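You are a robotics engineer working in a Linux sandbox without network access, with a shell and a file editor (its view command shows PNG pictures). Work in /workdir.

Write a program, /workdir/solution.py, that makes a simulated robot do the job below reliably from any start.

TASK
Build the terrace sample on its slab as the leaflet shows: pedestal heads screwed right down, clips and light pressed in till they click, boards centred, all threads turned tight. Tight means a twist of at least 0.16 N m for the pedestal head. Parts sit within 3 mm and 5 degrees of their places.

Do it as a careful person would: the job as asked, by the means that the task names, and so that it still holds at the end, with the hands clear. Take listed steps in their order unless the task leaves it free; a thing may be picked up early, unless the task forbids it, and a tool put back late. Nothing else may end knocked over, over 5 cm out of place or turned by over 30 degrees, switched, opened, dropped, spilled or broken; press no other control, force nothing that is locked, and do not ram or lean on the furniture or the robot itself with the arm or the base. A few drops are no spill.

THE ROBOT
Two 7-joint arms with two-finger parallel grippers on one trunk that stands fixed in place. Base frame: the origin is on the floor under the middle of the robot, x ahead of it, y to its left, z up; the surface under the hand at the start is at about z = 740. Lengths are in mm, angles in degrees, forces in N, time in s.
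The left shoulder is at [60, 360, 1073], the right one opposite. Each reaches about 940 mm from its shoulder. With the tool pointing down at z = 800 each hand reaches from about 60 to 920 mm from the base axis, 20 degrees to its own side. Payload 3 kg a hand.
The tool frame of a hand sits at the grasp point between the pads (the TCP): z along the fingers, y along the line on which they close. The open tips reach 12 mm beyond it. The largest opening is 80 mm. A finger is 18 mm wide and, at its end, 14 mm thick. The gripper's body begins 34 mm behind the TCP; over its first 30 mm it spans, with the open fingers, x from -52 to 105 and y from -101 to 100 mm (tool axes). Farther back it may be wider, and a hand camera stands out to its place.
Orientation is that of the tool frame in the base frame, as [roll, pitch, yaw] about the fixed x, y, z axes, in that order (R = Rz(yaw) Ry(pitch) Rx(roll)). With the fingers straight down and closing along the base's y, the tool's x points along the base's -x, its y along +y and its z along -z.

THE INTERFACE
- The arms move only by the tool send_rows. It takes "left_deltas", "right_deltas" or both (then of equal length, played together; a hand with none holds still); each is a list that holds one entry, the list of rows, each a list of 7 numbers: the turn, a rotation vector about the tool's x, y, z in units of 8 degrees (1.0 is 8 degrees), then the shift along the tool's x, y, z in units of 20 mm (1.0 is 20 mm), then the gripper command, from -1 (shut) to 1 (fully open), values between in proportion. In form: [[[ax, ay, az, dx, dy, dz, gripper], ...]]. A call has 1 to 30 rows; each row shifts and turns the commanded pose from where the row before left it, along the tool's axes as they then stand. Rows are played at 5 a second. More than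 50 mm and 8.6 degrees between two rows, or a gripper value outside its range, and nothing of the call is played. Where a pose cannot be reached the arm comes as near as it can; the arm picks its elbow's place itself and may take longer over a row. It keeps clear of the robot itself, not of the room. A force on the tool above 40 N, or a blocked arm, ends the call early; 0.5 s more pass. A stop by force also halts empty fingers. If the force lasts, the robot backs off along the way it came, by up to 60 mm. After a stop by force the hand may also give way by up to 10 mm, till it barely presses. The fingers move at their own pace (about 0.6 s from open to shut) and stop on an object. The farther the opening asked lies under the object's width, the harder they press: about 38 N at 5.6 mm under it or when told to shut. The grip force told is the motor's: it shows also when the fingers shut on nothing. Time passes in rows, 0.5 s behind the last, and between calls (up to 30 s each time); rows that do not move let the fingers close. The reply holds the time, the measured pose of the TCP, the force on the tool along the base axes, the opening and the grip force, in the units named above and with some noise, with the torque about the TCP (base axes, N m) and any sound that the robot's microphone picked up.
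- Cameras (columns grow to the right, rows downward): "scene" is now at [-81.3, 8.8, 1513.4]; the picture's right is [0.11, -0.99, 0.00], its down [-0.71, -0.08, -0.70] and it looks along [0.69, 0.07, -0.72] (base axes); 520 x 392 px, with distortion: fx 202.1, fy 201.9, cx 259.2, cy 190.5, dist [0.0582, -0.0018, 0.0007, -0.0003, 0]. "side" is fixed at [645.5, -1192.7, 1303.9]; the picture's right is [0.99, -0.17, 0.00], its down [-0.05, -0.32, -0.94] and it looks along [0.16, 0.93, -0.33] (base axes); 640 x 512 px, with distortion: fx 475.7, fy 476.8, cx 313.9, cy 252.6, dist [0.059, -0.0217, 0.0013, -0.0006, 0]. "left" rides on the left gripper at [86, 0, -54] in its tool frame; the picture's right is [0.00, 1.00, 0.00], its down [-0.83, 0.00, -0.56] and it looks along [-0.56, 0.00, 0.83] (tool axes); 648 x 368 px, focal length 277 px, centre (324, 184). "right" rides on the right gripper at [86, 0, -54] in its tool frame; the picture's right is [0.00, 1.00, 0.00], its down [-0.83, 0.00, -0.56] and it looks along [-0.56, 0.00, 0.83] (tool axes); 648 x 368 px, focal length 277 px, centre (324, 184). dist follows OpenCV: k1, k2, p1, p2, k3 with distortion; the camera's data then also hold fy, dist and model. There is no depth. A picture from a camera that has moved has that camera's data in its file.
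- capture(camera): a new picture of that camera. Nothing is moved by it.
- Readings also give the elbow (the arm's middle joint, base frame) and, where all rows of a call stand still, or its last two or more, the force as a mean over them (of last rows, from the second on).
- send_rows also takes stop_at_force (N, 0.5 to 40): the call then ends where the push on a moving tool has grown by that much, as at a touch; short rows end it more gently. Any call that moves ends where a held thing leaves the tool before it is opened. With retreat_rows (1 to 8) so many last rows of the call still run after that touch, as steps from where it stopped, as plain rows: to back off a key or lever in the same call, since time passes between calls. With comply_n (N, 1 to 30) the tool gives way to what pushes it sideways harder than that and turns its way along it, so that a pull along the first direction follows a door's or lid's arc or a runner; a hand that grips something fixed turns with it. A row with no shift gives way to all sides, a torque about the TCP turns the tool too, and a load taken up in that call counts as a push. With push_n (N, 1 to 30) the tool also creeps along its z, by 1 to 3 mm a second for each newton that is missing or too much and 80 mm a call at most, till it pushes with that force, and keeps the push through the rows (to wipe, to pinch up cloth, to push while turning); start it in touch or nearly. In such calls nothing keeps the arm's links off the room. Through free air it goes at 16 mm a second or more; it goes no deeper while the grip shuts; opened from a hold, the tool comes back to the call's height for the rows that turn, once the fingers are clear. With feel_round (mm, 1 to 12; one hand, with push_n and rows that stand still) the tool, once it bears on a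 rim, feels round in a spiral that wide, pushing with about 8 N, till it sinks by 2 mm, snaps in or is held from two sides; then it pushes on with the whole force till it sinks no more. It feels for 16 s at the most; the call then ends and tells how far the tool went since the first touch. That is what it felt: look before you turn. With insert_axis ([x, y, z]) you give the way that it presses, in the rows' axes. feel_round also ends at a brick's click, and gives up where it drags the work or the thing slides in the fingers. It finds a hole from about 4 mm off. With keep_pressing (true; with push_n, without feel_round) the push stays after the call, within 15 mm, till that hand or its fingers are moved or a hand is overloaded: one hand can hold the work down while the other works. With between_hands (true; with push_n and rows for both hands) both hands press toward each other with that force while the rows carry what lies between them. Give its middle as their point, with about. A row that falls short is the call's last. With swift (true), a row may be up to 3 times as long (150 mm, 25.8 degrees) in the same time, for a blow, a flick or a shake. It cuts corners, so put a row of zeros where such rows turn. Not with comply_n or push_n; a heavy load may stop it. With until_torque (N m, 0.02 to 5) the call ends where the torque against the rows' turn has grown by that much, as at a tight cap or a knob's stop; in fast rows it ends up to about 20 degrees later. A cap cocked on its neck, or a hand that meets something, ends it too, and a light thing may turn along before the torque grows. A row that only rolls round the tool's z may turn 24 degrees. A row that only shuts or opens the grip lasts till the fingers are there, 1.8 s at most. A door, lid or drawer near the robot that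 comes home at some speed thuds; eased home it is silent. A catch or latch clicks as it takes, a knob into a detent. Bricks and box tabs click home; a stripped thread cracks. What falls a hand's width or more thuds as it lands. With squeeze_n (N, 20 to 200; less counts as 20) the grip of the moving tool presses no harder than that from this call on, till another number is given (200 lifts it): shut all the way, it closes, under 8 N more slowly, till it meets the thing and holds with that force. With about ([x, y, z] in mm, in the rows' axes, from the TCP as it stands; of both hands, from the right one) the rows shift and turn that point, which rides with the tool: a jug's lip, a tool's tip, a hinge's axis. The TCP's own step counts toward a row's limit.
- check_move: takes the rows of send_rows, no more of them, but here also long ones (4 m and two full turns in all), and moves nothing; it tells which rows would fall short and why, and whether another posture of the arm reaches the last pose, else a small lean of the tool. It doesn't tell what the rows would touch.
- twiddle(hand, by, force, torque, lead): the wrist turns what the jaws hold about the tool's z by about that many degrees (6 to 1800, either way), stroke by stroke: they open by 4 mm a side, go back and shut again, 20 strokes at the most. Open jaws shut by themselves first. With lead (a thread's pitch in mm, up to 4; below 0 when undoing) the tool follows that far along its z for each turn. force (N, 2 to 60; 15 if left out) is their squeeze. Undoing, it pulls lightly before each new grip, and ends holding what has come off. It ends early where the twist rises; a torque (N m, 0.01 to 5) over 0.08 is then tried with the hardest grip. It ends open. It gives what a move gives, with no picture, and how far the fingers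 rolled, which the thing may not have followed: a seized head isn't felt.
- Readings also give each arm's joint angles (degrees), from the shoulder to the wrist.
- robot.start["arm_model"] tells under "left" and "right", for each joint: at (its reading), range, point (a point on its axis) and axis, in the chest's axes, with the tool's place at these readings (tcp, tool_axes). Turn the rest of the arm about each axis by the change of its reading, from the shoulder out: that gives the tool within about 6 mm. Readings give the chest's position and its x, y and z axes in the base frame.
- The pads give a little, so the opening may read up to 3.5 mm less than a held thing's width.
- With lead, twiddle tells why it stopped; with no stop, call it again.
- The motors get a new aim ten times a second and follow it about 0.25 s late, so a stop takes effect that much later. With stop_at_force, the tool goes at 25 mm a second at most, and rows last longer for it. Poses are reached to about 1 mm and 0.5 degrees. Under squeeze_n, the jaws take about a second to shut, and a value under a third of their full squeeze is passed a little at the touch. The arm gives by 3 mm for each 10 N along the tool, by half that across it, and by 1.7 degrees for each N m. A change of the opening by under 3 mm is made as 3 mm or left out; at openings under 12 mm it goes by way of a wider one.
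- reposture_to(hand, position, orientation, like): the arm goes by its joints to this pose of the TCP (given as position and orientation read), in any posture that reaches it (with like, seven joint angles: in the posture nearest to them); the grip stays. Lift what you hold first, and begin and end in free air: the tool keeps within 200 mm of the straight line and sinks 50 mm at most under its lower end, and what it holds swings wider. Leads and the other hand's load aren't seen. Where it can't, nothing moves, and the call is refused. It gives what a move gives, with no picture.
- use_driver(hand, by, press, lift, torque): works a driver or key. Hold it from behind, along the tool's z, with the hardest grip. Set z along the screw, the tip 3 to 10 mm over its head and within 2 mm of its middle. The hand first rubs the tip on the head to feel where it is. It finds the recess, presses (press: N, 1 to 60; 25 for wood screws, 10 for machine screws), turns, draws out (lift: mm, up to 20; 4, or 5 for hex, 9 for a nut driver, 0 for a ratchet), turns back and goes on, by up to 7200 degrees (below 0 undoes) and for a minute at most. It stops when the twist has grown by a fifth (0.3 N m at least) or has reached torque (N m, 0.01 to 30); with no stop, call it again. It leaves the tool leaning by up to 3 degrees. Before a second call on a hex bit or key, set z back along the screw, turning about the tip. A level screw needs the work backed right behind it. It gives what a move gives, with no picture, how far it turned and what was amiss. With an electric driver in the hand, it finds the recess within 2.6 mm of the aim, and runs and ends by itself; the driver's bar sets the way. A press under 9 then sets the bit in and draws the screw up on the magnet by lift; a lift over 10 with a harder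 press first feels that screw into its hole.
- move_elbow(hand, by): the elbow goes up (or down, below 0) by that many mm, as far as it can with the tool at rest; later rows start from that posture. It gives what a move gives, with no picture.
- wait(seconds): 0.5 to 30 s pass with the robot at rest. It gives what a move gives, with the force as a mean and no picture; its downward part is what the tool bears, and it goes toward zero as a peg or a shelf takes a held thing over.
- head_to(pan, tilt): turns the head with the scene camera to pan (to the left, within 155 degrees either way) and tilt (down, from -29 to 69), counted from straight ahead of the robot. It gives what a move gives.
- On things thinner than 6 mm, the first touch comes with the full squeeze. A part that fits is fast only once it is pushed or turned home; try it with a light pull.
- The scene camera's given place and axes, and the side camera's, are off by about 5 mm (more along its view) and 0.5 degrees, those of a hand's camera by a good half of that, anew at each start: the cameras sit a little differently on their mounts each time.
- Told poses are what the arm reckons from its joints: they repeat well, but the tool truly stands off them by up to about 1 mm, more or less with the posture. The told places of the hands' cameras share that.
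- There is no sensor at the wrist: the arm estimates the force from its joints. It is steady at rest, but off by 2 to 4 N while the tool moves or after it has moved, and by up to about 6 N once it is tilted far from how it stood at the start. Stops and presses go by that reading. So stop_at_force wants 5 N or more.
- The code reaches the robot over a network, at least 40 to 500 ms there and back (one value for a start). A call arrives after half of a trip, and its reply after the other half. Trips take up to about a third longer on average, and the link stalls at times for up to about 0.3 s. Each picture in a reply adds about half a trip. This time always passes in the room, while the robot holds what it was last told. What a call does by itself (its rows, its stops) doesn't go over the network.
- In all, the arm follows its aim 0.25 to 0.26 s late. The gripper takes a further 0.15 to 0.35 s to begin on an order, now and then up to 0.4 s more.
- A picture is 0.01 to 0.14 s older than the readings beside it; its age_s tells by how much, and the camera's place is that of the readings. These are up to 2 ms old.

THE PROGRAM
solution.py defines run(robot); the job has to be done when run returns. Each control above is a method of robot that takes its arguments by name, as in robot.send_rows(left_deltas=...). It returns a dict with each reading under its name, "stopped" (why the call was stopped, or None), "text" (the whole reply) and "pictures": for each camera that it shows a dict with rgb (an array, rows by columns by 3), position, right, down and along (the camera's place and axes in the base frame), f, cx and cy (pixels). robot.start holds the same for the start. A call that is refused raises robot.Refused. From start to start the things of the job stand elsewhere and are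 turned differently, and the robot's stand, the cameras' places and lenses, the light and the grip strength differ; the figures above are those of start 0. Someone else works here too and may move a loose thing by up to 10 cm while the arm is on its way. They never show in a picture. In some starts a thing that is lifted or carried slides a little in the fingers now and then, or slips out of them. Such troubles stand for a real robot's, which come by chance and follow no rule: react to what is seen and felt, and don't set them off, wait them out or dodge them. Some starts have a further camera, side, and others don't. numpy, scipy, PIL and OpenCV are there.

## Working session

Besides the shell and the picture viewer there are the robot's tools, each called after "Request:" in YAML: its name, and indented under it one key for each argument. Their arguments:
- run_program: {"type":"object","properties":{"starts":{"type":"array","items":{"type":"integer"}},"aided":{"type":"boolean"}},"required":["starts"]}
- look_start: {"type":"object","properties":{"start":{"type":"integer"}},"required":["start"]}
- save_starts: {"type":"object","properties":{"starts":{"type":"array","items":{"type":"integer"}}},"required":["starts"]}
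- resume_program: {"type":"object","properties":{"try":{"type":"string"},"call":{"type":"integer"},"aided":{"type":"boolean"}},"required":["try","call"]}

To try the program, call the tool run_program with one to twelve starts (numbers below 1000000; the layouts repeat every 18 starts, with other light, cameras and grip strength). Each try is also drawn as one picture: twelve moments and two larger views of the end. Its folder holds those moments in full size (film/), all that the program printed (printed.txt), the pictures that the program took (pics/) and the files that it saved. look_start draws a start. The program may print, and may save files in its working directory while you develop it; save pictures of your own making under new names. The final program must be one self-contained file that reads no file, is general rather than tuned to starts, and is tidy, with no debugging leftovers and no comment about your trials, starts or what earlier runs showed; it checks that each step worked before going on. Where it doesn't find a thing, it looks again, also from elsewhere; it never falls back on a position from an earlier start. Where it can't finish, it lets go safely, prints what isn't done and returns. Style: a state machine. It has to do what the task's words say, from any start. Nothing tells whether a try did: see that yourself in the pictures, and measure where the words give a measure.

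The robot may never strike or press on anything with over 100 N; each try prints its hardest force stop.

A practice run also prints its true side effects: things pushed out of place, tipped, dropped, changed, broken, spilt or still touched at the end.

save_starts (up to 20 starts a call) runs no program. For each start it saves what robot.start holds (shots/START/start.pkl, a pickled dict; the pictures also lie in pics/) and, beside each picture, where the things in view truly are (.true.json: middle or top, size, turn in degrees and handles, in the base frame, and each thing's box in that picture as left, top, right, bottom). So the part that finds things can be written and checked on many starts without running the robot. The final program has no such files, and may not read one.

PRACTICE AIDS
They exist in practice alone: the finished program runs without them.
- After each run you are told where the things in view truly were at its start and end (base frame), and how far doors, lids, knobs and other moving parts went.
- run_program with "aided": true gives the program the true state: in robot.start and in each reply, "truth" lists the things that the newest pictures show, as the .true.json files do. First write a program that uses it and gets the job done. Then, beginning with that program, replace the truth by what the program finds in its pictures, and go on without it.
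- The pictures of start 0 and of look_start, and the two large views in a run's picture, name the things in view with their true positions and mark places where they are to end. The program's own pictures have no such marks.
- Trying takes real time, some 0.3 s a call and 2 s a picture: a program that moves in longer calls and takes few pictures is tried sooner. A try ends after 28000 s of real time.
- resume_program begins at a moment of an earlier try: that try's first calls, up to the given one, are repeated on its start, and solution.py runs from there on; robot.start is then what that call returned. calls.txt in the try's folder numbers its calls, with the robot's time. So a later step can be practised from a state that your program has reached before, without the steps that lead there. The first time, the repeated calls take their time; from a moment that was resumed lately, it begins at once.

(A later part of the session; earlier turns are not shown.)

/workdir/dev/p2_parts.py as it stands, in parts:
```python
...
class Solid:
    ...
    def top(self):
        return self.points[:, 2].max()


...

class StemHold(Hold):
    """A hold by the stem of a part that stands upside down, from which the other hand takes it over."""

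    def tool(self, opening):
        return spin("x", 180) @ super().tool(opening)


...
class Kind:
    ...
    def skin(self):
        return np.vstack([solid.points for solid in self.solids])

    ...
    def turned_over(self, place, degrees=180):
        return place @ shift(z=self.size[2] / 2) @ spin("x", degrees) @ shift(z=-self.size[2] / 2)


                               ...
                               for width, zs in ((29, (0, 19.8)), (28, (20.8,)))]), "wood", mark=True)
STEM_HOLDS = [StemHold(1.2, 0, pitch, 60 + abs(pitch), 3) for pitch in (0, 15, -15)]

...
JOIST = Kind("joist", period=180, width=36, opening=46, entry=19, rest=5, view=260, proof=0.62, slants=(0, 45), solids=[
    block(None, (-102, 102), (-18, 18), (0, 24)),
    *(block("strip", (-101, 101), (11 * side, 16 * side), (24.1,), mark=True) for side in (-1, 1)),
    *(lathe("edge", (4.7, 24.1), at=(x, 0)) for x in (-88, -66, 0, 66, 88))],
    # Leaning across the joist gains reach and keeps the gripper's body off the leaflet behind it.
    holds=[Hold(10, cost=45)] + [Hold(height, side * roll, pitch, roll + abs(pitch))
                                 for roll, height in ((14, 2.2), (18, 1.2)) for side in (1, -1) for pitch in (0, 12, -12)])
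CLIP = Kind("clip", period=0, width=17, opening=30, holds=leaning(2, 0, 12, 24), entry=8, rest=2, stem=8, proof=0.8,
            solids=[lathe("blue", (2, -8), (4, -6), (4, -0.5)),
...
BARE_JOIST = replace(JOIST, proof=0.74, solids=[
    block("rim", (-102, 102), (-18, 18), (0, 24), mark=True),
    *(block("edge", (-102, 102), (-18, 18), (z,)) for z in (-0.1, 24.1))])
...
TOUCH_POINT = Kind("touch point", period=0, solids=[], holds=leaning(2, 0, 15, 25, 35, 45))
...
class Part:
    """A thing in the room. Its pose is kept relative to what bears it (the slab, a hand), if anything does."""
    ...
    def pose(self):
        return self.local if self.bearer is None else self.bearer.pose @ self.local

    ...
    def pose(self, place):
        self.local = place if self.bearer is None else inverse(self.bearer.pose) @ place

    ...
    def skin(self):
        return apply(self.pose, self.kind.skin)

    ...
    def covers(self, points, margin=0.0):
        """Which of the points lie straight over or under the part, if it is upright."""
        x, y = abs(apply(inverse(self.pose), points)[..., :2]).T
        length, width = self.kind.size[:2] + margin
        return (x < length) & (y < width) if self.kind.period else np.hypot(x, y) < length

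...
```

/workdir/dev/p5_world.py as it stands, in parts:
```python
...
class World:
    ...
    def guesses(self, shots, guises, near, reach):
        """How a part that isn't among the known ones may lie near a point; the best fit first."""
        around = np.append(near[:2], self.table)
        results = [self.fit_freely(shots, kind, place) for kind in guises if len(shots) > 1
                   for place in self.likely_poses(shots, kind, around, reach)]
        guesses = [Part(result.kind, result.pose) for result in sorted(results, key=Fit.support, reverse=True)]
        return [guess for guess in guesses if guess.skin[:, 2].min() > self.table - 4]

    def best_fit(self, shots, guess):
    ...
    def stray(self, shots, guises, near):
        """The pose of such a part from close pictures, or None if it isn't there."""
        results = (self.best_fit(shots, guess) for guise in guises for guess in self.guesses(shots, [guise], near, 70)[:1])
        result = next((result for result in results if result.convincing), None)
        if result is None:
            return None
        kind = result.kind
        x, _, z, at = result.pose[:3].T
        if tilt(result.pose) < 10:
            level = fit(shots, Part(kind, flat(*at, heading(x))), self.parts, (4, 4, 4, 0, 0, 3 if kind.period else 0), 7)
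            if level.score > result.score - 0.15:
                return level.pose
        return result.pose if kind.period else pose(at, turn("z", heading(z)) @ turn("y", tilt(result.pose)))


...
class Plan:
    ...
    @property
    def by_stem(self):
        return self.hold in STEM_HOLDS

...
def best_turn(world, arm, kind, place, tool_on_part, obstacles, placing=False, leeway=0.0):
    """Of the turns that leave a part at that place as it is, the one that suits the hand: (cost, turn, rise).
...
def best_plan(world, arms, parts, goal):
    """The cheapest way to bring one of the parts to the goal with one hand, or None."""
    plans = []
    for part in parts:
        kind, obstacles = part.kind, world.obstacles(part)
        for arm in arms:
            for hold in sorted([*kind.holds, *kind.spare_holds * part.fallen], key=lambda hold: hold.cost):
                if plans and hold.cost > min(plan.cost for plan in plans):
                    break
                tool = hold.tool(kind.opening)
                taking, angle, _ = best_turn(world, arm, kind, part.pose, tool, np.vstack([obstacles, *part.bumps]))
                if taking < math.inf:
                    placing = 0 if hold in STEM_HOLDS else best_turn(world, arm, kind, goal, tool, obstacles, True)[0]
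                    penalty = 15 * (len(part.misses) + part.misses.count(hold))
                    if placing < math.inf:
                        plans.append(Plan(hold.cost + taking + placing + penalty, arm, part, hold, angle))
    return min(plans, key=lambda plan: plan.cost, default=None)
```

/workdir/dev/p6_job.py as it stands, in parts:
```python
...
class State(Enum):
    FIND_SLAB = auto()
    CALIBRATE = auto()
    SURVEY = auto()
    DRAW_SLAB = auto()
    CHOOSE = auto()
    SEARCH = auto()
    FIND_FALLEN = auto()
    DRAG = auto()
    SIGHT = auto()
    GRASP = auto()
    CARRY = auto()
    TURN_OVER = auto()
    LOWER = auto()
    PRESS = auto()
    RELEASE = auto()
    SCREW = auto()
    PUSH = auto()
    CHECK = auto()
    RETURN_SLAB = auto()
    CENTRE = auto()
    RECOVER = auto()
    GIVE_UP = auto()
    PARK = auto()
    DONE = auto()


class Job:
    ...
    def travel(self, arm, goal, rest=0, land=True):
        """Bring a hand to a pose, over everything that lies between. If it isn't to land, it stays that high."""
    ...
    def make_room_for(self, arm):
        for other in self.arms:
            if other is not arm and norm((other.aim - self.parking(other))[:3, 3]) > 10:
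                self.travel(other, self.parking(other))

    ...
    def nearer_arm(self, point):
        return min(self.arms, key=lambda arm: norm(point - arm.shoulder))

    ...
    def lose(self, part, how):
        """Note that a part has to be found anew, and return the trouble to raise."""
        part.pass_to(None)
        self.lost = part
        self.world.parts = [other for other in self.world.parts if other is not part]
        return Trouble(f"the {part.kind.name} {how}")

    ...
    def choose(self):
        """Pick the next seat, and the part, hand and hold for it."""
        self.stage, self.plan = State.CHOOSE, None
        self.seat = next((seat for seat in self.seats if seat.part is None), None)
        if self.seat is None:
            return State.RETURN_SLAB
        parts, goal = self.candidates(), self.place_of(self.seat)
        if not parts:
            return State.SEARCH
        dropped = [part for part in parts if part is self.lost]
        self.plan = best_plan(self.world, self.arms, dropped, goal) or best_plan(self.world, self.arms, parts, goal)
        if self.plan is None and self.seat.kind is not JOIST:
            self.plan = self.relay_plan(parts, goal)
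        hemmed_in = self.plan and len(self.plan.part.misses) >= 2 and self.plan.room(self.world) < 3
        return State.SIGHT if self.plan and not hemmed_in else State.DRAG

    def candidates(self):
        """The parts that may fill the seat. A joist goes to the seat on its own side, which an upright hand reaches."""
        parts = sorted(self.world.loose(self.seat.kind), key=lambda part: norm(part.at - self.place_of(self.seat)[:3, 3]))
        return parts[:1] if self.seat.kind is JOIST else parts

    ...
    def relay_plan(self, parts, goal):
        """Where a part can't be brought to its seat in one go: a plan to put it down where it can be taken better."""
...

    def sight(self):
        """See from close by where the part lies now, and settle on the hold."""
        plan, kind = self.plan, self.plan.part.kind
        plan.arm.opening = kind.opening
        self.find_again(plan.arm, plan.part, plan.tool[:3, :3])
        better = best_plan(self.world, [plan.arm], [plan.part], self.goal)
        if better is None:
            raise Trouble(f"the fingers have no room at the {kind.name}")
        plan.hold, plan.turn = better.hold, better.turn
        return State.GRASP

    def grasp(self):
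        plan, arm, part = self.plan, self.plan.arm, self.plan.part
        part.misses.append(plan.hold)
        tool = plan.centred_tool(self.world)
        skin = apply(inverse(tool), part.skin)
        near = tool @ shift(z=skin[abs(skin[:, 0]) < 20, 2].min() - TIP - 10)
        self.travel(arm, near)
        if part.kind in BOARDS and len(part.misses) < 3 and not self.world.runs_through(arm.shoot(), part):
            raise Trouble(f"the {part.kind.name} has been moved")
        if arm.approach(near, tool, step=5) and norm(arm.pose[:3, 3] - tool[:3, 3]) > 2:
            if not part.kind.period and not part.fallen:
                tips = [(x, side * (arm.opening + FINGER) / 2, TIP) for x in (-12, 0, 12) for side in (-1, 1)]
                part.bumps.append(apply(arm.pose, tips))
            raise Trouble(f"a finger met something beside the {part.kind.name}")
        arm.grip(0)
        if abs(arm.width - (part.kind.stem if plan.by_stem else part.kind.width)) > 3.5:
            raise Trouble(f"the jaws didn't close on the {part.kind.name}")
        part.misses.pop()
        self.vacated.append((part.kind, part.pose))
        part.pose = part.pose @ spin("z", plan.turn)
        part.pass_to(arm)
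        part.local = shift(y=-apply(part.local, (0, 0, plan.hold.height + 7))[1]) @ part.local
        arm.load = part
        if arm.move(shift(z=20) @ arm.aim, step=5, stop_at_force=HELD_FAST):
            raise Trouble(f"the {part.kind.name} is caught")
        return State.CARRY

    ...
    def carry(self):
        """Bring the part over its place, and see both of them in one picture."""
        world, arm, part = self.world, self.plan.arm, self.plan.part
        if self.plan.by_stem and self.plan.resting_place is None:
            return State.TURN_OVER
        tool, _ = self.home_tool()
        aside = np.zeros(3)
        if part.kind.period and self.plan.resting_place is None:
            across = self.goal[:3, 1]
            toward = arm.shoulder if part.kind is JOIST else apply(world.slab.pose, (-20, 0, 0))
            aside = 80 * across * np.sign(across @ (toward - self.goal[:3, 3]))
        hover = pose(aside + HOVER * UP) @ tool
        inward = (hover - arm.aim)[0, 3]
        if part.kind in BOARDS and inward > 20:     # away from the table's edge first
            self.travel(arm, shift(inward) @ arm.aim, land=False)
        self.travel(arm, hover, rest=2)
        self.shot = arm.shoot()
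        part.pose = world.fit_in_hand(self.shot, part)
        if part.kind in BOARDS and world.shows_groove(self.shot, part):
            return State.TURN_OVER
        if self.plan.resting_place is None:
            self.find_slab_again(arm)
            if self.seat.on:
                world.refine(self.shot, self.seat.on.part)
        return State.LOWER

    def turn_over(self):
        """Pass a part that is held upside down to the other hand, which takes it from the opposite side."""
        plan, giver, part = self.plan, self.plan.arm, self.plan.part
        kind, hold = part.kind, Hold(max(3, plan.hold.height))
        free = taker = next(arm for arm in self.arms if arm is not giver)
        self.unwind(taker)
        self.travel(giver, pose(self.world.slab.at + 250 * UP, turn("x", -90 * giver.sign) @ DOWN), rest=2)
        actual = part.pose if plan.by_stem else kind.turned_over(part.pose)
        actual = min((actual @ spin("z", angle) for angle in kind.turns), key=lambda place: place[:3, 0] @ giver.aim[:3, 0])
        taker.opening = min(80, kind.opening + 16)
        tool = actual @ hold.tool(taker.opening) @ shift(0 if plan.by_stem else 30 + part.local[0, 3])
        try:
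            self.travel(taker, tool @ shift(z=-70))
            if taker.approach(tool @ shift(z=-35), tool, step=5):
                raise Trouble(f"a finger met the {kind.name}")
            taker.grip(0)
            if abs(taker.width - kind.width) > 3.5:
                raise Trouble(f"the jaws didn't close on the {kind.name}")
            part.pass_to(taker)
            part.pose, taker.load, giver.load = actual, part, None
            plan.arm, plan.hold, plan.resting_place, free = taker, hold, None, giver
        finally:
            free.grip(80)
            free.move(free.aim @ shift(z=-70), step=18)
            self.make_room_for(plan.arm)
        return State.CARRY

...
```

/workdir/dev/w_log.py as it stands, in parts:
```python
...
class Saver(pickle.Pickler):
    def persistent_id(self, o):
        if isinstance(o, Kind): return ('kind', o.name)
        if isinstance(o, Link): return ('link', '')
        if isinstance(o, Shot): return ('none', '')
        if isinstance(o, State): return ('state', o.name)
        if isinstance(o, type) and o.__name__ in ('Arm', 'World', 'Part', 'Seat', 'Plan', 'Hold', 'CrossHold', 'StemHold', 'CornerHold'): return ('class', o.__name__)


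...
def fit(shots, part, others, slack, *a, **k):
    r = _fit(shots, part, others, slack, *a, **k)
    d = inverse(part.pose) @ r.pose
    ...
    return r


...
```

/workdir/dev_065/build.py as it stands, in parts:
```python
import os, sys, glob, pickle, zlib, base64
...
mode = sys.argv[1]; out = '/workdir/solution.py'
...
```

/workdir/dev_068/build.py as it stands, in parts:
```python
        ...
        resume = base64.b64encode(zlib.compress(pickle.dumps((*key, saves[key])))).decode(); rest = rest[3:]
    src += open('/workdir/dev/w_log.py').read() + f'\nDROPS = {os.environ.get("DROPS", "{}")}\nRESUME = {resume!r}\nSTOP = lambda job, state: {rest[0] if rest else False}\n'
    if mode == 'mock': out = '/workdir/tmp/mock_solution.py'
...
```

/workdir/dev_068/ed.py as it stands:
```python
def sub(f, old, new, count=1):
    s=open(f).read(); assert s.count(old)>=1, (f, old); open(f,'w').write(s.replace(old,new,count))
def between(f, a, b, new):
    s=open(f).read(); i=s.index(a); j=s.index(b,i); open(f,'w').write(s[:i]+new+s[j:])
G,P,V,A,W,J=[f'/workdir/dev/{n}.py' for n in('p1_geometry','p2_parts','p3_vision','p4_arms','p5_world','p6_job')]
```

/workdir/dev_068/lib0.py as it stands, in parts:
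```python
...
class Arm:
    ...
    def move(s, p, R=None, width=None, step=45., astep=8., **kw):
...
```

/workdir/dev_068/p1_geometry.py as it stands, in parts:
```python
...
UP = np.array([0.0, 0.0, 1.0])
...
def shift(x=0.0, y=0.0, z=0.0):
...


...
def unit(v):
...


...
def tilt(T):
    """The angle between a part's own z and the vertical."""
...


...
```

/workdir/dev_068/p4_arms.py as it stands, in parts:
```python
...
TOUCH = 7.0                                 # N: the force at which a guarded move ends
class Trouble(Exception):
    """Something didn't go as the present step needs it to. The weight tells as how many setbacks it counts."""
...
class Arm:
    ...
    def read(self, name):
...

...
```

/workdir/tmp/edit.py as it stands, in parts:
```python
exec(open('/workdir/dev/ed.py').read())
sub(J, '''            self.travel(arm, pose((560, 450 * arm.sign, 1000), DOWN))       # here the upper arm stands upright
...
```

```bash
cd /workdir && python3 - <<'E'
exec(open('/workdir/dev/ed.py').read())
sub(P,'''class StemHold(Hold):
    """A hold by the stem of a part that stands upside down, from which the other hand takes it over."""
''','''class UnderHold(Hold):
    """A hold by the stem or underside of a part that lies upside down, from which the other hand takes it over."""
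''')
sub(P,"STEM_HOLDS = [StemHold(","STEM_HOLDS = [UnderHold(")
sub(P,'''for side in (1, -1) for pitch in (0, 12, -12)])
''','''for side in (1, -1) for pitch in (0, 12, -12)],
    spare_holds=[UnderHold(-15, 0, pitch, 60 + abs(pitch)) for pitch in (0, 12, -12)])
''')
sub(W,'''    def by_stem(self):
        return self.hold in STEM_HOLDS''','''    def from_below(self):
        return isinstance(self.hold, UnderHold)''')
sub(W,'''                    placing = 0 if hold in STEM_HOLDS else best_turn(world, arm, kind, goal, tool, obstacles, True)[0]
''','''                    handed_on = isinstance(hold, UnderHold)
                    placing = 0 if handed_on else best_turn(world, arm, kind, goal, tool, obstacles, True)[0]
''')
sub(W,'''        return [guess for guess in guesses if guess.skin[:, 2].min() > self.table - 4]
''','''        return [guess for guess in guesses if self.has_room_for(guess)]

    def has_room_for(self, guess):
        """Whether a part can lie like that: neither in the table nor within a known joist."""
        level = [part for part in self.parts if part.kind is JOIST and abs(guess.middle - part.middle)[2] < 12]
        return guess.skin[:, 2].min() > self.table - 4 and not any(joist.covers(guess.middle) for joist in level)

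    def strips_shown(self, shots, place):
        """How much the pictures speak for a joist's strips being where that pose has them; below 0, against it."""
        result = fit(shots, Part(JOIST, place), self.parts, (1, 1, 1, 0, 0, 0), 3)
        return result.count - result.expected / 2
''')
sub(W,'''        kind = result.kind
''','''        kind = result.kind
        if kind is BARE_JOIST:
            return max((result.pose, kind.turned_over(result.pose)), key=lambda place: self.strips_shown(shots, place))
''')
sub(J,"abs(arm.width - (part.kind.stem if plan.by_stem else part.kind.width)) > 3.5","abs(arm.width - (part.kind.stem if plan.from_below and part.kind.stem else part.kind.width)) > 3.5")
sub(J,"if self.plan.by_stem and","if self.plan.from_below and")
sub(J,"part.pose if plan.by_stem else","part.pose if plan.from_below else")
sub(J,"shift(0 if plan.by_stem else 30 + part.local[0, 3])","shift(30 + part.local[0, 3] if kind.period else 0)")
sub(J,'''    DRAG = auto()
''','''    DRAG = auto()
    TIP_OVER = auto()
''')
sub(J,'''            self.plan = self.relay_plan(parts, goal)
''','''            self.plan = self.relay_plan(parts, goal)
        elif self.plan is None and 45 < tilt(parts[0].pose) < 135:
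            return State.TIP_OVER
''')
sub(J,'''    def sight(self):''','''    def tip_over(self):
        """Push a joist that lies on its side over by its upper edge: first from the strips' side, so they come on top."""
        world, joist = self.world, self.candidates()[0]
        arm, across = self.nearer_arm(joist.at), unit(joist.pose[:3, 2] * (-1, -1, 0))
        self.lose(joist, "lies on its side")
        for way in (across, -across) if self.visits[State.TIP_OVER, self.seat] % 2 else (-across, across):
            beside = Part(TOUCH_POINT, pose(joist.middle - 40 * way + 8 * UP))
            plan = best_plan(world, [arm], [beside], pose(48 * way) @ beside.pose)
            if plan:
                break
        else:
            raise Trouble("the joist is out of reach")
        self.make_room_for(arm)
        arm.opening = 0
        self.travel(arm, shift(z=35) @ plan.tool)
        if not arm.move(plan.tool, step=5, stop_at_force=TOUCH):
            arm.move(pose(48 * way) @ plan.tool, step=4, stop_at_force=TOUCH)
        arm.move(pose(35 * UP - 5 * way) @ arm.aim, step=10)
        return State.FIND_FALLEN

    def sight(self):''')
s=open('dev/w_log.py').read().replace("'StemHold'","'UnderHold'"); open('dev/w_log.py','w').write(s+"StemHold = UnderHold\n")
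E
grep -n "by_stem" dev/p*.py; OMP_NUM_THREADS=1 python3 dev/rolled_test.py 2 4 5 6 9 13 14; DROPS="{'toss':1}" python3 dev/build.py dev "job.seats[9].part is not None and state.name=='CHOOSE' or DEV['calls']>330"
```

```text
0 283 true ([712.0, 257.0, 766.0], -87.0, 172) far3 [17, 239, 154] close3 err [-0.4 -0.3 -0.8] yaw 0.1 tilt 172 0.00+0.00 0.88+0.82 18s
1 284 true ([750.0, 228.0, 765.0], -106.0, 173) far3 [8, 211, 153] close3 err [-1.   1.  -1.4] yaw -0.4 tilt 173 0.00+0.00 0.93+0.88 18s
2 284 true ([875.0, -248.0, 758.0], -19.0, 90) far3 [17, 237, 230] close3 err [ 0.7 -0.4 -0.6] yaw 0.0 tilt 92 0.98+1.00 0.88+0.81 16s
3 285 true ([723.0, 208.0, 771.0], 92.0, 75) far3 [5, 174, 219] close3 err [ 0.6  1.6 -0.8] yaw -21.8 tilt 78 0.62+0.86 0.83+0.77 17s
4 286 true ([791.0, -151.0, 758.0], -34.0, 90) far3 [2, 172, 192] close3 err [-0.4  1.7 -0.6] yaw 0.5 tilt 91 0.99+0.86 0.81+0.83 17s
5 290 true ([707.0, -91.0, 758.0], -87.0, 90) far3 [1, 221, 164] close3 err [-0.1  3.1 -1.4] yaw 0.1 tilt 84 0.23+0.11 0.75+0.58 18s
6 295 true ([845.0, 354.0, 758.0], 11.0, 90) far3 [0, 235, 205] close3 err [-0.1  0.5 -0.4] yaw -0.1 tilt 90 0.87+0.50 0.82+0.81 16s
/workdir/solution.py 2215 lines
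```

Request:
run_program:
  starts: [283,284,285,286,295]
  aided: true

```text
start 283: the program ran to its end; ended at 269 s after 116 calls; force stops 0; side effects: none; picture: runs/070_start283/film.png
truly, at the start (base frame, mm): pedestal slab middle [734.0, 69.0, 766.0], turned -84.0 degrees; joist pad middle [712.0, -292.0, 744.0], turned -94.0 degrees; joist pad middle [656.0, -386.0, 744.0], turned -123.0 degrees; joist pad middle [775.0, -284.0, 744.0], turned -89.0 degrees; joist pad middle [777.0, -356.0, 744.0], turned -112.0 degrees; aluminium joist middle [878.0, 374.0, 752.0], turned 0.0 degrees; aluminium joist middle [876.0, -267.0, 752.0], turned 16.0 degrees; reeded teak board middle [596.0, 398.0, 750.0], turned -85.0 degrees; drilled teak board middle [804.0, 363.0, 750.0], turned -95.0 degrees; reeded teak board middle [710.0, 401.0, 750.0], turned -94.0 degrees; pedestal head middle [717.0, -144.0, 766.0], turned -91.0 degrees; pedestal head middle [693.0, -219.0, 766.0], turned -92.0 degrees; pedestal head middle [788.0, -140.0, 766.0], turned -89.0 degrees; pedestal head middle [785.0, -213.0, 766.0], turned -90.0 degrees; board clip middle [580.0, -142.0, 754.0], turned -91.0 degrees; board clip middle [579.0, -190.0, 754.0], turned -91.0 degrees
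truly, at the end (base frame, mm): pedestal slab middle [665.0, 68.0, 766.0], turned -84.0 degrees; joist pad middle [712.0, -292.0, 744.0], turned -94.0 degrees; joist pad middle [656.0, -386.0, 744.0], turned -123.0 degrees; joist pad middle [775.0, -284.0, 744.0], turned -89.0 degrees; joist pad middle [777.0, -356.0, 744.0], turned -112.0 degrees; aluminium joist middle [661.0, 64.0, 767.0], turned 96.0 degrees; aluminium joist middle [876.0, -267.0, 752.0], turned 16.0 degrees; reeded teak board middle [596.0, 398.0, 750.0], turned -85.0 degrees; drilled teak board middle [804.0, 363.0, 750.0], turned -95.0 degrees; reeded teak board middle [710.0, 401.0, 750.0], turned -94.0 degrees; pedestal head middle [717.0, -144.0, 766.0], turned -91.0 degrees; pedestal head middle [693.0, -219.0, 766.0], turned -92.0 degrees; pedestal head middle [788.0, -140.0, 766.0], turned -89.0 degrees; pedestal head middle [785.0, -213.0, 766.0], turned -90.0 degrees; board clip middle [580.0, -142.0, 754.0], turned -91.0 degrees; board clip middle [579.0, -190.0, 754.0], turned -91.0 degrees
62 log lines; last: [109] t269 PARK>DONE cpu0.0
CARRY: the right hand has no room at the joist's place
CARRY: the right hand has no room at the joist's place
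CARRY: the right hand has no room at the joist's place
CARRY: the right hand has no room at the joist's place
CARRY: the right hand has no room at the joist's place
CARRY: the right hand has no room at the joist's place
CARRY: the right hand has no room at the joist's place
CARRY: the right hand has no room at the joist's place
CARRY: the right hand has no room at the joist's place
CARRY: the right hand has no room at the joist's place
CARRY: the right hand has no room at the joist's p

start 284: the program ran to its end; ended at 385 s after 199 calls; force stops 0; side effects: none; picture: runs/070_start284/film.png
truly, at the start (base frame, mm): pedestal slab middle [742.0, 54.0, 766.0], turned -92.0 degrees; joist pad middle [696.0, -280.0, 744.0], turned -87.0 degrees; joist pad middle [645.0, -391.0, 744.0], turned -86.0 degrees; joist pad middle [784.0, -299.0, 744.0], turned -87.0 degrees; joist pad middle [815.0, -406.0, 744.0], turned -98.0 degrees; aluminium joist middle [837.0, 334.0, 752.0], turned -1.0 degrees; aluminium joist middle [887.0, -251.0, 752.0], turned -11.0 degrees; reeded teak board middle [578.0, 396.0, 750.0], turned -90.0 degrees; drilled teak board middle [765.0, 371.0, 750.0], turned -92.0 degrees; reeded teak board middle [653.0, 341.0, 750.0], turned -90.0 degrees; pedestal head middle [706.0, -138.0, 766.0], turned -76.0 degrees; pedestal head middle [693.0, -213.0, 766.0], turned -94.0 degrees; pedestal head middle [790.0, -131.0, 766.0], turned -99.0 degrees; pedestal head middle [776.0, -220.0, 766.0], turned -81.0 degrees; board clip middle [554.0, -138.0, 754.0], turned -80.0 degrees; board clip middle [562.0, -186.0, 754.0], turned -80.0 degrees
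truly, at the end (base frame, mm): pedestal slab middle [689.0, 53.0, 766.0], turned -93.0 degrees; joist pad middle [696.0, -280.0, 744.0], turned -87.0 degrees; joist pad middle [645.0, -391.0, 744.0], turned -86.0 degrees; joist pad middle [784.0, -299.0, 744.0], turned -87.0 degrees; joist pad middle [815.0, -406.0, 744.0], turned -98.0 degrees; aluminium joist middle [836.0, 334.0, 752.0], turned 178.0 degrees; aluminium joist middle [813.0, -151.0, 752.0], turned -72.0 degrees; reeded teak board middle [578.0, 396.0, 750.0], turned -90.0 degrees; drilled teak board middle [765.0, 371.0, 750.0], turned -92.0 degrees; reeded teak board middle [653.0, 341.0, 750.0], turned -90.0 degrees; pedestal head middle [705.0, -134.0, 766.0], turned -76.0 degrees; pedestal head middle [693.0, -213.0, 766.0], turned -94.0 degrees; pedestal head middle [774.0, -107.0, 766.0], turned -83.0 degrees; pedestal head middle [777.0, -221.0, 766.0], turned -82.0 degrees; board clip middle [554.0, -138.0, 754.0], turned -80.0 degrees; board clip middle [562.0, -186.0, 754.0], turned -80.0 degrees
93 log lines; last: [197] t385 PARK>DONE cpu0.0
GRASP: a finger met something beside the joist
GRASP: a finger met something beside the joist
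GRASP: a finger met something beside the joist
GRASP: a finger met something beside the joist
GRASP: a finger met something beside the joist
GRASP: a finger met something beside the joist
GRASP: a finger met something beside the joist
GRASP: a finger met something beside the joist
GRASP: a finger met something beside the joist
GRASP: a finger met something beside the joist
GRASP: a finger met something beside the joist
GRASP: a finger met something beside the joist
GRASP: a finger met something beside

start 285: the program ran to its end; ended at 694 s after 214 calls; force stops 0; side effects: none; picture: runs/070_start285/film.png
truly, at the start (base frame, mm): pedestal slab middle [748.0, 60.0, 766.0], turned -87.0 degrees; joist pad middle [697.0, -296.0, 744.0], turned -113.0 degrees; joist pad middle [680.0, -396.0, 744.0], turned -116.0 degrees; joist pad middle [796.0, -280.0, 744.0], turned -91.0 degrees; joist pad middle [783.0, -348.0, 744.0], turned -54.0 degrees; aluminium joist middle [865.0, 399.0, 752.0], turned 8.0 degrees; aluminium joist middle [884.0, -267.0, 752.0], turned 12.0 degrees; reeded teak board middle [583.0, 390.0, 750.0], turned -87.0 degrees; drilled teak board middle [772.0, 367.0, 750.0], turned -95.0 degrees; reeded teak board middle [676.0, 385.0, 750.0], turned -85.0 degrees; pedestal head middle [710.0, -131.0, 766.0], turned -79.0 degrees; pedestal head middle [705.0, -222.0, 766.0], turned -98.0 degrees; pedestal head middle [786.0, -125.0, 766.0], turned -90.0 degrees; pedestal head middle [791.0, -213.0, 766.0], turned -93.0 degrees; board clip middle [564.0, -120.0, 754.0], turned -89.0 degrees; board clip middle [565.0, -168.0, 754.0], turned -89.0 degrees
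truly, at the end (base frame, mm): pedestal slab middle [675.0, 60.0, 766.0], turned -87.0 degrees; joist pad middle [697.0, -296.0, 744.0], turned -113.0 degrees; joist pad middle [680.0, -396.0, 744.0], turned -116.0 degrees; joist pad middle [796.0, -280.0, 744.0], turned -91.0 degrees; joist pad middle [783.0, -348.0, 744.0], turned -54.0 degrees; aluminium joist middle [733.0, 214.0, 776.0], turned -85.0 degrees; aluminium joist middle [678.0, 56.0, 767.0], turned 93.0 degrees; reeded teak board middle [583.0, 390.0, 750.0], turned -87.0 degrees; drilled teak board middle [772.0, 367.0, 750.0], turned -95.0 degrees; reeded teak board middle [676.0, 385.0, 750.0], turned -85.0 degrees; pedestal head middle [710.0, -131.0, 766.0], turned -79.0 degrees; pedestal head middle [705.0, -222.0, 766.0], turned -98.0 degrees; pedestal head middle [786.0, -125.0, 766.0], turned -90.0 degrees; pedestal head middle [791.0, -213.0, 766.0], turned -93.0 degrees; board clip middle [564.0, -120.0, 754.0], turned -89.0 degrees; board clip middle [565.0, -168.0, 754.0], turned -89.0 degrees
52 log lines; last: [207] t694 PARK>DONE cpu0.0
FIND_FALLEN: no joist is to be seen
CARRY: the right hand has no room at the joist's place
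CARRY: the right hand has no room at the joist's place
CARRY: the right hand has no room at the joist's place
CARRY: the right hand has no room at the joist's place
CARRY: the right hand has no room at the joist's place
CARRY: the right hand has no room at the joist's place
CARRY: the right hand has no room at the joist's place
CARRY: the right hand has no room at the joist's place
CARRY: the right hand has no room at the joist's place
CARRY: the right hand has no room at the joist's place
Not done: jois

start 286: the program ran to its end; ended at 830 s after 324 calls; force stops 1, the hardest at 40 N; side effects: none; picture: runs/070_start286/film.png
truly, at the start (base frame, mm): pedestal slab middle [739.0, 55.0, 766.0], turned -88.0 degrees; joist pad middle [702.0, -295.0, 744.0], turned -92.0 degrees; joist pad middle [695.0, -390.0, 744.0], turned -111.0 degrees; joist pad middle [762.0, -289.0, 744.0], turned -77.0 degrees; joist pad middle [781.0, -399.0, 744.0], turned -77.0 degrees; aluminium joist middle [864.0, 410.0, 752.0], turned 5.0 degrees; aluminium joist middle [849.0, -255.0, 752.0], turned -1.0 degrees; reeded teak board middle [589.0, 402.0, 750.0], turned -98.0 degrees; drilled teak board middle [758.0, 333.0, 750.0], turned -92.0 degrees; reeded teak board middle [680.0, 365.0, 750.0], turned -90.0 degrees; pedestal head middle [702.0, -130.0, 766.0], turned -90.0 degrees; pedestal head middle [702.0, -213.0, 766.0], turned -90.0 degrees; pedestal head middle [772.0, -137.0, 766.0], turned -88.0 degrees; pedestal head middle [782.0, -215.0, 766.0], turned -91.0 degrees; board clip middle [585.0, -151.0, 754.0], turned -99.0 degrees; board clip middle [578.0, -198.0, 754.0], turned -99.0 degrees
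truly, at the end (base frame, mm): pedestal slab middle [680.0, 55.0, 766.0], turned -88.0 degrees; joist pad middle [702.0, -295.0, 744.0], turned -92.0 degrees; joist pad middle [695.0, -390.0, 744.0], turned -111.0 degrees; joist pad middle [762.0, -289.0, 744.0], turned -77.0 degrees; joist pad middle [781.0, -399.0, 744.0], turned -77.0 degrees; aluminium joist middle [874.0, 411.0, 752.0], turned 7.0 degrees; aluminium joist middle [831.0, 300.0, 752.0], turned -173.0 degrees; reeded teak board middle [589.0, 402.0, 750.0], turned -98.0 degrees; drilled teak board middle [758.0, 333.0, 750.0], turned -92.0 degrees; reeded teak board middle [680.0, 365.0, 750.0], turned -90.0 degrees; pedestal head middle [702.0, -130.0, 766.0], turned -90.0 degrees; pedestal head middle [702.0, -213.0, 766.0], turned -90.0 degrees; pedestal head middle [772.0, -137.0, 766.0], turned -88.0 degrees; pedestal head middle [782.0, -215.0, 766.0], turned -91.0 degrees; board clip middle [585.0, -151.0, 754.0], turned -99.0 degrees; board clip middle [578.0, -198.0, 754.0], turned -99.0 degrees
62 log lines; last: [322] t830 RECOVER>CHOOSE cpu0.0
DRAG: the joist had to be shifted
DRAG: the joist had to be shifted
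CARRY: the left hand has no room at the joist's place
CARRY: the left hand has no room at the joist's place
LOWER: the joist doesn't go into its place
LOWER: the joist doesn't go into its place
RELEASE: the left arm was stopped: stopped in row 1 (left hand): the force on the tool passed its limit at 40 N (the rea

start 295: the program ran to its end; ended at 279 s after 116 calls; force stops 0; side effects: none; picture: runs/070_start295/film.png
truly, at the start (base frame, mm): pedestal slab middle [739.0, 76.0, 766.0], turned -96.0 degrees; joist pad middle [696.0, -296.0, 744.0], turned -94.0 degrees; joist pad middle [715.0, -360.0, 744.0], turned -83.0 degrees; joist pad middle [778.0, -292.0, 744.0], turned -88.0 degrees; joist pad middle [841.0, -385.0, 744.0], turned -87.0 degrees; aluminium joist middle [861.0, 418.0, 752.0], turned -13.0 degrees; aluminium joist middle [864.0, -239.0, 752.0], turned 0.0 degrees; reeded teak board middle [571.0, 381.0, 750.0], turned -88.0 degrees; drilled teak board middle [756.0, 368.0, 750.0], turned -89.0 degrees; reeded teak board middle [671.0, 393.0, 750.0], turned -89.0 degrees; pedestal head middle [701.0, -142.0, 766.0], turned -97.0 degrees; pedestal head middle [714.0, -224.0, 766.0], turned -85.0 degrees; pedestal head middle [780.0, -120.0, 766.0], turned -83.0 degrees; pedestal head middle [795.0, -220.0, 766.0], turned -95.0 degrees; board clip middle [589.0, -151.0, 754.0], turned -93.0 degrees; board clip middle [586.0, -199.0, 754.0], turned -93.0 degrees
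truly, at the end (base frame, mm): pedestal slab middle [686.0, 76.0, 766.0], turned -96.0 degrees; joist pad middle [696.0, -296.0, 744.0], turned -94.0 degrees; joist pad middle [715.0, -360.0, 744.0], turned -83.0 degrees; joist pad middle [778.0, -292.0, 744.0], turned -88.0 degrees; joist pad middle [841.0, -385.0, 744.0], turned -87.0 degrees; aluminium joist middle [862.0, 418.0, 752.0], turned -13.0 degrees; aluminium joist middle [743.0, -107.0, 752.0], turned -90.0 degrees; reeded teak board middle [571.0, 381.0, 750.0], turned -88.0 degrees; drilled teak board middle [756.0, 368.0, 750.0], turned -89.0 degrees; reeded teak board middle [671.0, 393.0, 750.0], turned -89.0 degrees; pedestal head middle [703.0, -152.0, 766.0], turned -92.0 degrees; pedestal head middle [714.0, -224.0, 766.0], turned -85.0 degrees; pedestal head middle [789.0, -158.0, 766.0], turned -98.0 degrees; pedestal head middle [795.0, -220.0, 766.0], turned -95.0 degrees; board clip middle [589.0, -151.0, 754.0], turned -93.0 degrees; board clip middle [586.0, -199.0, 754.0], turned -93.0 degrees
36 log lines; last: [110] t275 LOWER>RELEASE cpu0.0 off [ 1.3 -0.2 -0.4] F[ 0.5 -0.7  2.9]
CARRY: the joist left the fingers
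CARRY: the right hand has no room at the joist's place
CARRY: the right hand has no room at the joist's place
```

```bash
cd /workdir && for s in 283 284 285 286 295; do echo == $s; tail -n +5 runs/070_start$s/log.txt | grep -v -E "RECOVER|^    ~|GRASP>|CARRY>FIND" | sed -e 's/ | slab.*//' -e 's/cpu[0-9.]* //' -e 's/height=//;s/roll=//;s/pitch=//;s/cost=//;s/, depth=5.0//;s/  */ /g' | uniq | cut -c1-135 | head -n $([ $s = 286 ] && echo 45 || echo 20); done
```

```text
== 283
[36] t77 CHOOSE>SIGHT seat8 left joist [878.4 374.2 740.6] Hold(2.2, 14, 0, 14) turn 0 cost 41 
[36] t84 SIGHT>GRASP joist [878. 374.1 740.6] err [-0. 0.1 0.7] dyaw 0.2 tilt 0.0/0
 ! tossed at [800. 326.1 855.6] roll 32
[48] t133 FIND_FALLEN>CHOOSE joist [705.6 298.3 785.3] err [ 0.6 -0.7 0.2] dyaw -0.0 tilt 179.9/180
[60] t133 CHOOSE>SIGHT seat8 left joist [705.6 298.3 785.3] UnderHold(-15, 0, 0, 60) turn 0 cost 62 
[60] t154 SIGHT>GRASP joist [705.5 298.6 785.1] err [ 0.4 -0.4 0.1] dyaw 0.0 tilt 179.8/180
[71] t170 CARRY>TURN_OVER cpu0.0
[71] t193 TURN_OVER>CARRY cpu0.0
 ! over its seat: joist [665.6 67.5 882.3] err [-0.3 0.5 0.4] dyaw -0.3 tilt 0.3/0
CARRY: the right hand has no room at the joist's place
 ! 106 ['right hand out of reach, approached as far as the arm can: row 6 (row 6: the arm is stretched; short by 6.0 mm']
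CARRY: the right hand has no room at the joist's place
 ! 108 ['right hand out of reach, approached as far as the arm can: row 2 (row 2: the arm is stretched; short by 7.0 mm']
[108] t236 CARRY>GIVE_UP cpu0.0
Not done: joist, clip, clip, clip, clip, clip, clip, board, board, drilled board, light
 ! 109 ['right hand out of reach, approached as far as the arm can: row 2 (row 2: the arm is stretched; short by 7.0 mm']
GIVE_UP: the right hand has no room at the joist's place
[108] t237 GIVE_UP>PARK cpu0.0
[109] t269 PARK>DONE cpu0.0
== 284
[33] t73 CHOOSE>SIGHT seat8 left joist [836.3 335.6 739.7] Hold(2.2, 14, 0, 14) turn 180 cost 40 
[33] t81 SIGHT>GRASP joist [836.6 335. 739.7] err [-0.4 1. -0.3] dyaw -0.4 tilt 0.0/0
 ! tossed at [747.2 207.8 854.7] roll 44
[45] t132 FIND_FALLEN>CHOOSE joist [748.2 205.6 759.7] err [-0.8 0.6 -1.2] dyaw -0.1 tilt 0.0/0
[57] t132 CHOOSE>SIGHT seat8 left joist [748.2 205.6 759.7] Hold(2.2, -14, 0, 14) turn 0 cost 16 
[57] t139 SIGHT>GRASP joist [748.2 205.1 759.7] err [-0.8 0.1 -1.2] dyaw 0.1 tilt 0.0/0
 ! over its seat: joist [695.2 213.1 882.2] err [-0.5 -0.1 -0.9] dyaw -0.5 tilt 8.7/8
[64] t154 CARRY>LOWER joist [836.2 335.6 811.6] err [ 0.2 0.6 -0.4] dyaw 0.5 tilt 0.1/0 inhand [-0.1 1.5 25.8] [-5.4 1.2 -0.2]
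[68] t159 LOWER>RELEASE off [-0.4 -0.6 -0.4] F[-0.9 -0.5 2.8]
[74] t162 CHOOSE>DRAG cpu0.0
[74] t182 DRAG>CHOOSE cpu1.5
[83] t182 CHOOSE>SIGHT seat9 right joist [ 904.4 -263.2 739.7] Hold(1.2, -18, -12, 30) turn 0 cost 54 
[83] t186 SIGHT>GRASP joist [ 905. -263.4 739.7] err [ 1. -1.4 -0.2] dyaw -0.3 tilt 0.0/0
 ! tossed at [ 800. -173.3 854.7] roll -43
[94] t238 FIND_FALLEN>CHOOSE joist [ 813.2 -151.1 739.3] err [ 0.2 -0.1 -0.7] dyaw -0.1 tilt 0.0/0
[106] t238 CHOOSE>SIGHT seat9 right joist [ 813.2 -151.1 739.3] Hold(2.2, 14, 0, 14) turn 0 cost 21 
[106] t246 SIGHT>GRASP joist [ 813.2 -150.8 739.3] err [ 0.2 0.2 -0.7] dyaw -0.1 tilt 0.0/0
GRASP: a finger met something beside the joist
[113] t254 CHOOSE>SIGHT seat9 right joist [ 813.2 -150.8 739.3] Hold(2.2, 14, -12, 26) turn 0 cost 44 
[113] t257 SIGHT>GRASP joist [ 813.3 -151.1 739.3] err [ 0.3 -0.1 -0.7] dyaw -0.1 tilt 0.0/0
== 285
[31] t72 CHOOSE>SIGHT seat8 left joist [865. 401.7 739.6] Hold(2.2, 14, 0, 14) turn 0 cost 18 
[31] t81 SIGHT>GRASP joist [865.5 399.9 739.6] err [ 0.5 0.9 -0.3] dyaw -0.1 tilt 0.0/0
 ! tossed at [762.1 260.6 854.6] roll 46
FIND_FALLEN: no joist is to be seen
[179] t605 CHOOSE>SIGHT seat8 right joist [ 884. -267.2 739.6] Hold(2.2, 14, 0, 14) turn 0 cost 24 
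[179] t611 SIGHT>GRASP joist [ 884.6 -266.5 739.6] err [ 0.6 0.5 -0.4] dyaw -0.0 tilt 0.0/0
 ! over its seat: joist [677.4 60.2 880.3] err [ 0.6 0.4 -0.8] dyaw 0.0 tilt 8.2/8
CARRY: the right hand has no room at the joist's place
Not done: joist, clip, clip, clip, clip, clip, clip, board, board, drilled board, light
GIVE_UP: the right hand has no room at the joist's place
[206] t662 GIVE_UP>PARK cpu0.0
[207] t694 PARK>DONE cpu0.0
== 286
[31] t64 CHOOSE>SIGHT seat8 left joist [863.6 411. 740.1] Hold(2.2, 14, 0, 14) turn 0 cost 18 
[31] t71 SIGHT>GRASP joist [863.7 411.1 740.1] err [-0.3 1.1 0.1] dyaw 0.3 tilt 0.0/0
 ! tossed at [800. 332.2 855.1] roll 40
[43] t385 FIND_FALLEN>CHOOSE joist [774.8 295.9 778.8] err [-0. 0.7 -0.4] dyaw 14.4 tilt 90.9/90
[129] t385 CHOOSE>TIP_OVER cpu0.0
[129] t402 TIP_OVER>FIND_FALLEN cpu0.0
[133] t434 FIND_FALLEN>CHOOSE joist [833.5 300.7 740. ] err [-0.5 0.7 0.1] dyaw -0.2 tilt 0.0/0
[145] t434 CHOOSE>SIGHT seat8 left joist [833.5 300.7 740. ] Hold(2.2, 14, 0, 14) turn 0 cost 40 
[145] t439 SIGHT>GRASP joist [833.5 301.1 740. ] err [-0.5 1.1 0.1] dyaw -0.3 tilt 0.0/0
 ! over its seat: joist [675.8 216. 882.3] err [-0.1 0.1 0.2] dyaw 0.3 tilt 4.2/4
[152] t455 CARRY>LOWER joist [864. 413.1 811.5] err [ 0.8 0.1 -0.5] dyaw -0.0 tilt 0.7/0 inhand [-1.2 -2.3 25.4] [ 9. -0. 0.2]
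[156] t461 LOWER>RELEASE off [ 0.5 -0.2 -0.5] F[-1. 0.8 2.2]
[163] t465 CHOOSE>SIGHT seat9 right joist [ 847.6 -253.7 740. ] Hold(2.2, -14, -12, 26) turn 180 cost 30 
[163] t472 SIGHT>GRASP joist [ 849.9 -254. 740. ] err [0.9 1. 0.1] dyaw -0.4 tilt 0.0/0
 ! tossed at [ 800. -184.5 855.1] roll -48
[175] t523 FIND_FALLEN>CHOOSE joist [ 870.4 -231.2 763.6] (no truth)
[187] t523 CHOOSE>DRAG cpu0.0
DRAG: the joist had to be shifted
[199] t599 FIND_FALLEN>CHOOSE joist [ 857. -250.1 763.4] err [-0.2 1. -0.6] dyaw -0.4 tilt 178.9/180
[211] t599 CHOOSE>DRAG cpu0.0
DRAG: the joist had to be shifted
[223] t673 FIND_FALLEN>CHOOSE joist [ 836.2 -252.1 763. ] err [-0.7 0.9 -1. ] dyaw 0.2 tilt 179.2/180
[235] t673 CHOOSE>SIGHT seat9 right joist [ 836.2 -252.1 763. ] UnderHold(-15, 0, 0, 60) turn 0 cost 83 
[235] t693 SIGHT>GRASP joist [ 836.3 -252.3 763.1] err [-0.7 0.7 -1. ] dyaw 0.1 tilt 179.8/180
[246] t709 CARRY>TURN_OVER cpu0.0
[246] t735 TURN_OVER>CARRY cpu0.0
 ! over its seat: joist [680.7 57.6 878.8] err [-0.3 -0.3 -0.2] dyaw -0.2 tilt 0.5/0
CARRY: the left hand has no room at the joist's place
[263] t748 CARRY>LOWER joist [833.6 302.5 811.1] err [-0.4 0.5 0.1] dyaw -0.1 tilt 0.3/1 inhand [-31.2 -0.3 17.9] [0.5 0.1 0.2]
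LOWER: the joist doesn't go into its place
[283] t776 CARRY>LOWER joist [833.9 300.6 810. ] err [-0.1 0.7 0. ] dyaw -0.5 tilt 0.2/0 inhand [-31.5 -0.3 17.7] [0.3 0.1 0.2]
LOWER: the joist doesn't go into its place
[303] t803 CARRY>LOWER joist [833.5 301.7 810.7] err [-0.5 0.7 -0.2] dyaw 0.3 tilt 0.3/0 inhand [-31.2 -0.2 18.1] [0.2 0.3 0.2]
[305] t826 LOWER>RELEASE off [-1.4 -0.3 -0.3] F[-1.5 -0.4 0.1]
 ! 322 ['stopped in row 1 (left hand): the force on the tool passed its limit at 40 N (the readings are from after the ']
RELEASE: the left arm was stopped: stopped in row 1 (left hand): the force on the tool passed its limit at 40 N (the readings are from 
== 295
[31] t70 CHOOSE>SIGHT seat8 left joist [861.4 419.3 740.4] Hold(2.2, 14, 0, 14) turn 180 cost 19 
[31] t78 SIGHT>GRASP joist [861.4 418.6 740.5] err [0.4 0.6 0.5] dyaw 0.1 tilt 0.0/0
 ! 40 ['stopped in row 4 (left hand): the held thing left the tool; the commanded pose is now the measured one']
CARRY: the joist left the fingers
[42] t129 FIND_FALLEN>CHOOSE joist [866.7 417.4 740. ] err [-0.3 0.4 0. ] dyaw 0.6 tilt 0.0/0
[54] t129 CHOOSE>SIGHT seat8 left joist [866.7 417.4 740. ] Hold(2.2, -14, 0, 14) turn 0 cost 19 
[54] t138 SIGHT>GRASP joist [866.7 417.5 740. ] err [-0.3 0.5 0. ] dyaw 0.7 tilt 0.0/0
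 ! over its seat: joist [703. 234.6 883.2] err [0.2 0.5 0.1] dyaw 0.0 tilt 9.4/9
[61] t156 CARRY>LOWER joist [862. 419.6 810.6] err [-0.2 0.6 0.6] dyaw -0.1 tilt 0.9/0 inhand [ 0.3 1. 25.4] [-4.1 0.4 -0.1]
[65] t162 LOWER>RELEASE off [0.6 0.5 0.4] F[-0.2 -0.4 -0.3]
[71] t166 CHOOSE>SIGHT seat9 right joist [ 862.8 -240.3 740.4] Hold(2.2, -14, -12, 26) turn 180 cost 54 
[71] t174 SIGHT>GRASP joist [ 863.3 -240.5 740.4] err [-0.7 -1.5 0.4] dyaw -0.1 tilt 0.0/0
 ! tossed at [730. -68.3 855.4] roll 51
[83] t229 FIND_FALLEN>CHOOSE joist [ 742.9 -106.2 740.9] err [-0.1 -0.6 0.9] dyaw -0.2 tilt 1.9/0
[95] t229 CHOOSE>SIGHT seat9 right joist [ 742.9 -106.2 740.9] Hold(2.2, 14, 0, 14) turn 0 cost 37 
[95] t246 SIGHT>GRASP joist [ 742.4 -105.8 740.9] err [-0.6 -0.2 0.9] dyaw -0.2 tilt 1.9/0
 ! over its seat: joist [672.1 -83.6 881.4] err [-0.1 -1.3 0.3] dyaw 0.4 tilt 7.9/7
CARRY: the right hand has no room at the joist's place
[108] t270 CARRY>LOWER joist [ 742. -106.1 811.6] err [ 0. -0.5 0.7] dyaw -0.1 tilt 1.6/1 inhand [-0.1 -1.9 25.7] [ 6.3 0.1 -0.1]
[110] t275 LOWER>RELEASE off [ 1.3 -0.2 -0.4] F[ 0.5 -0.7 2.9]
```

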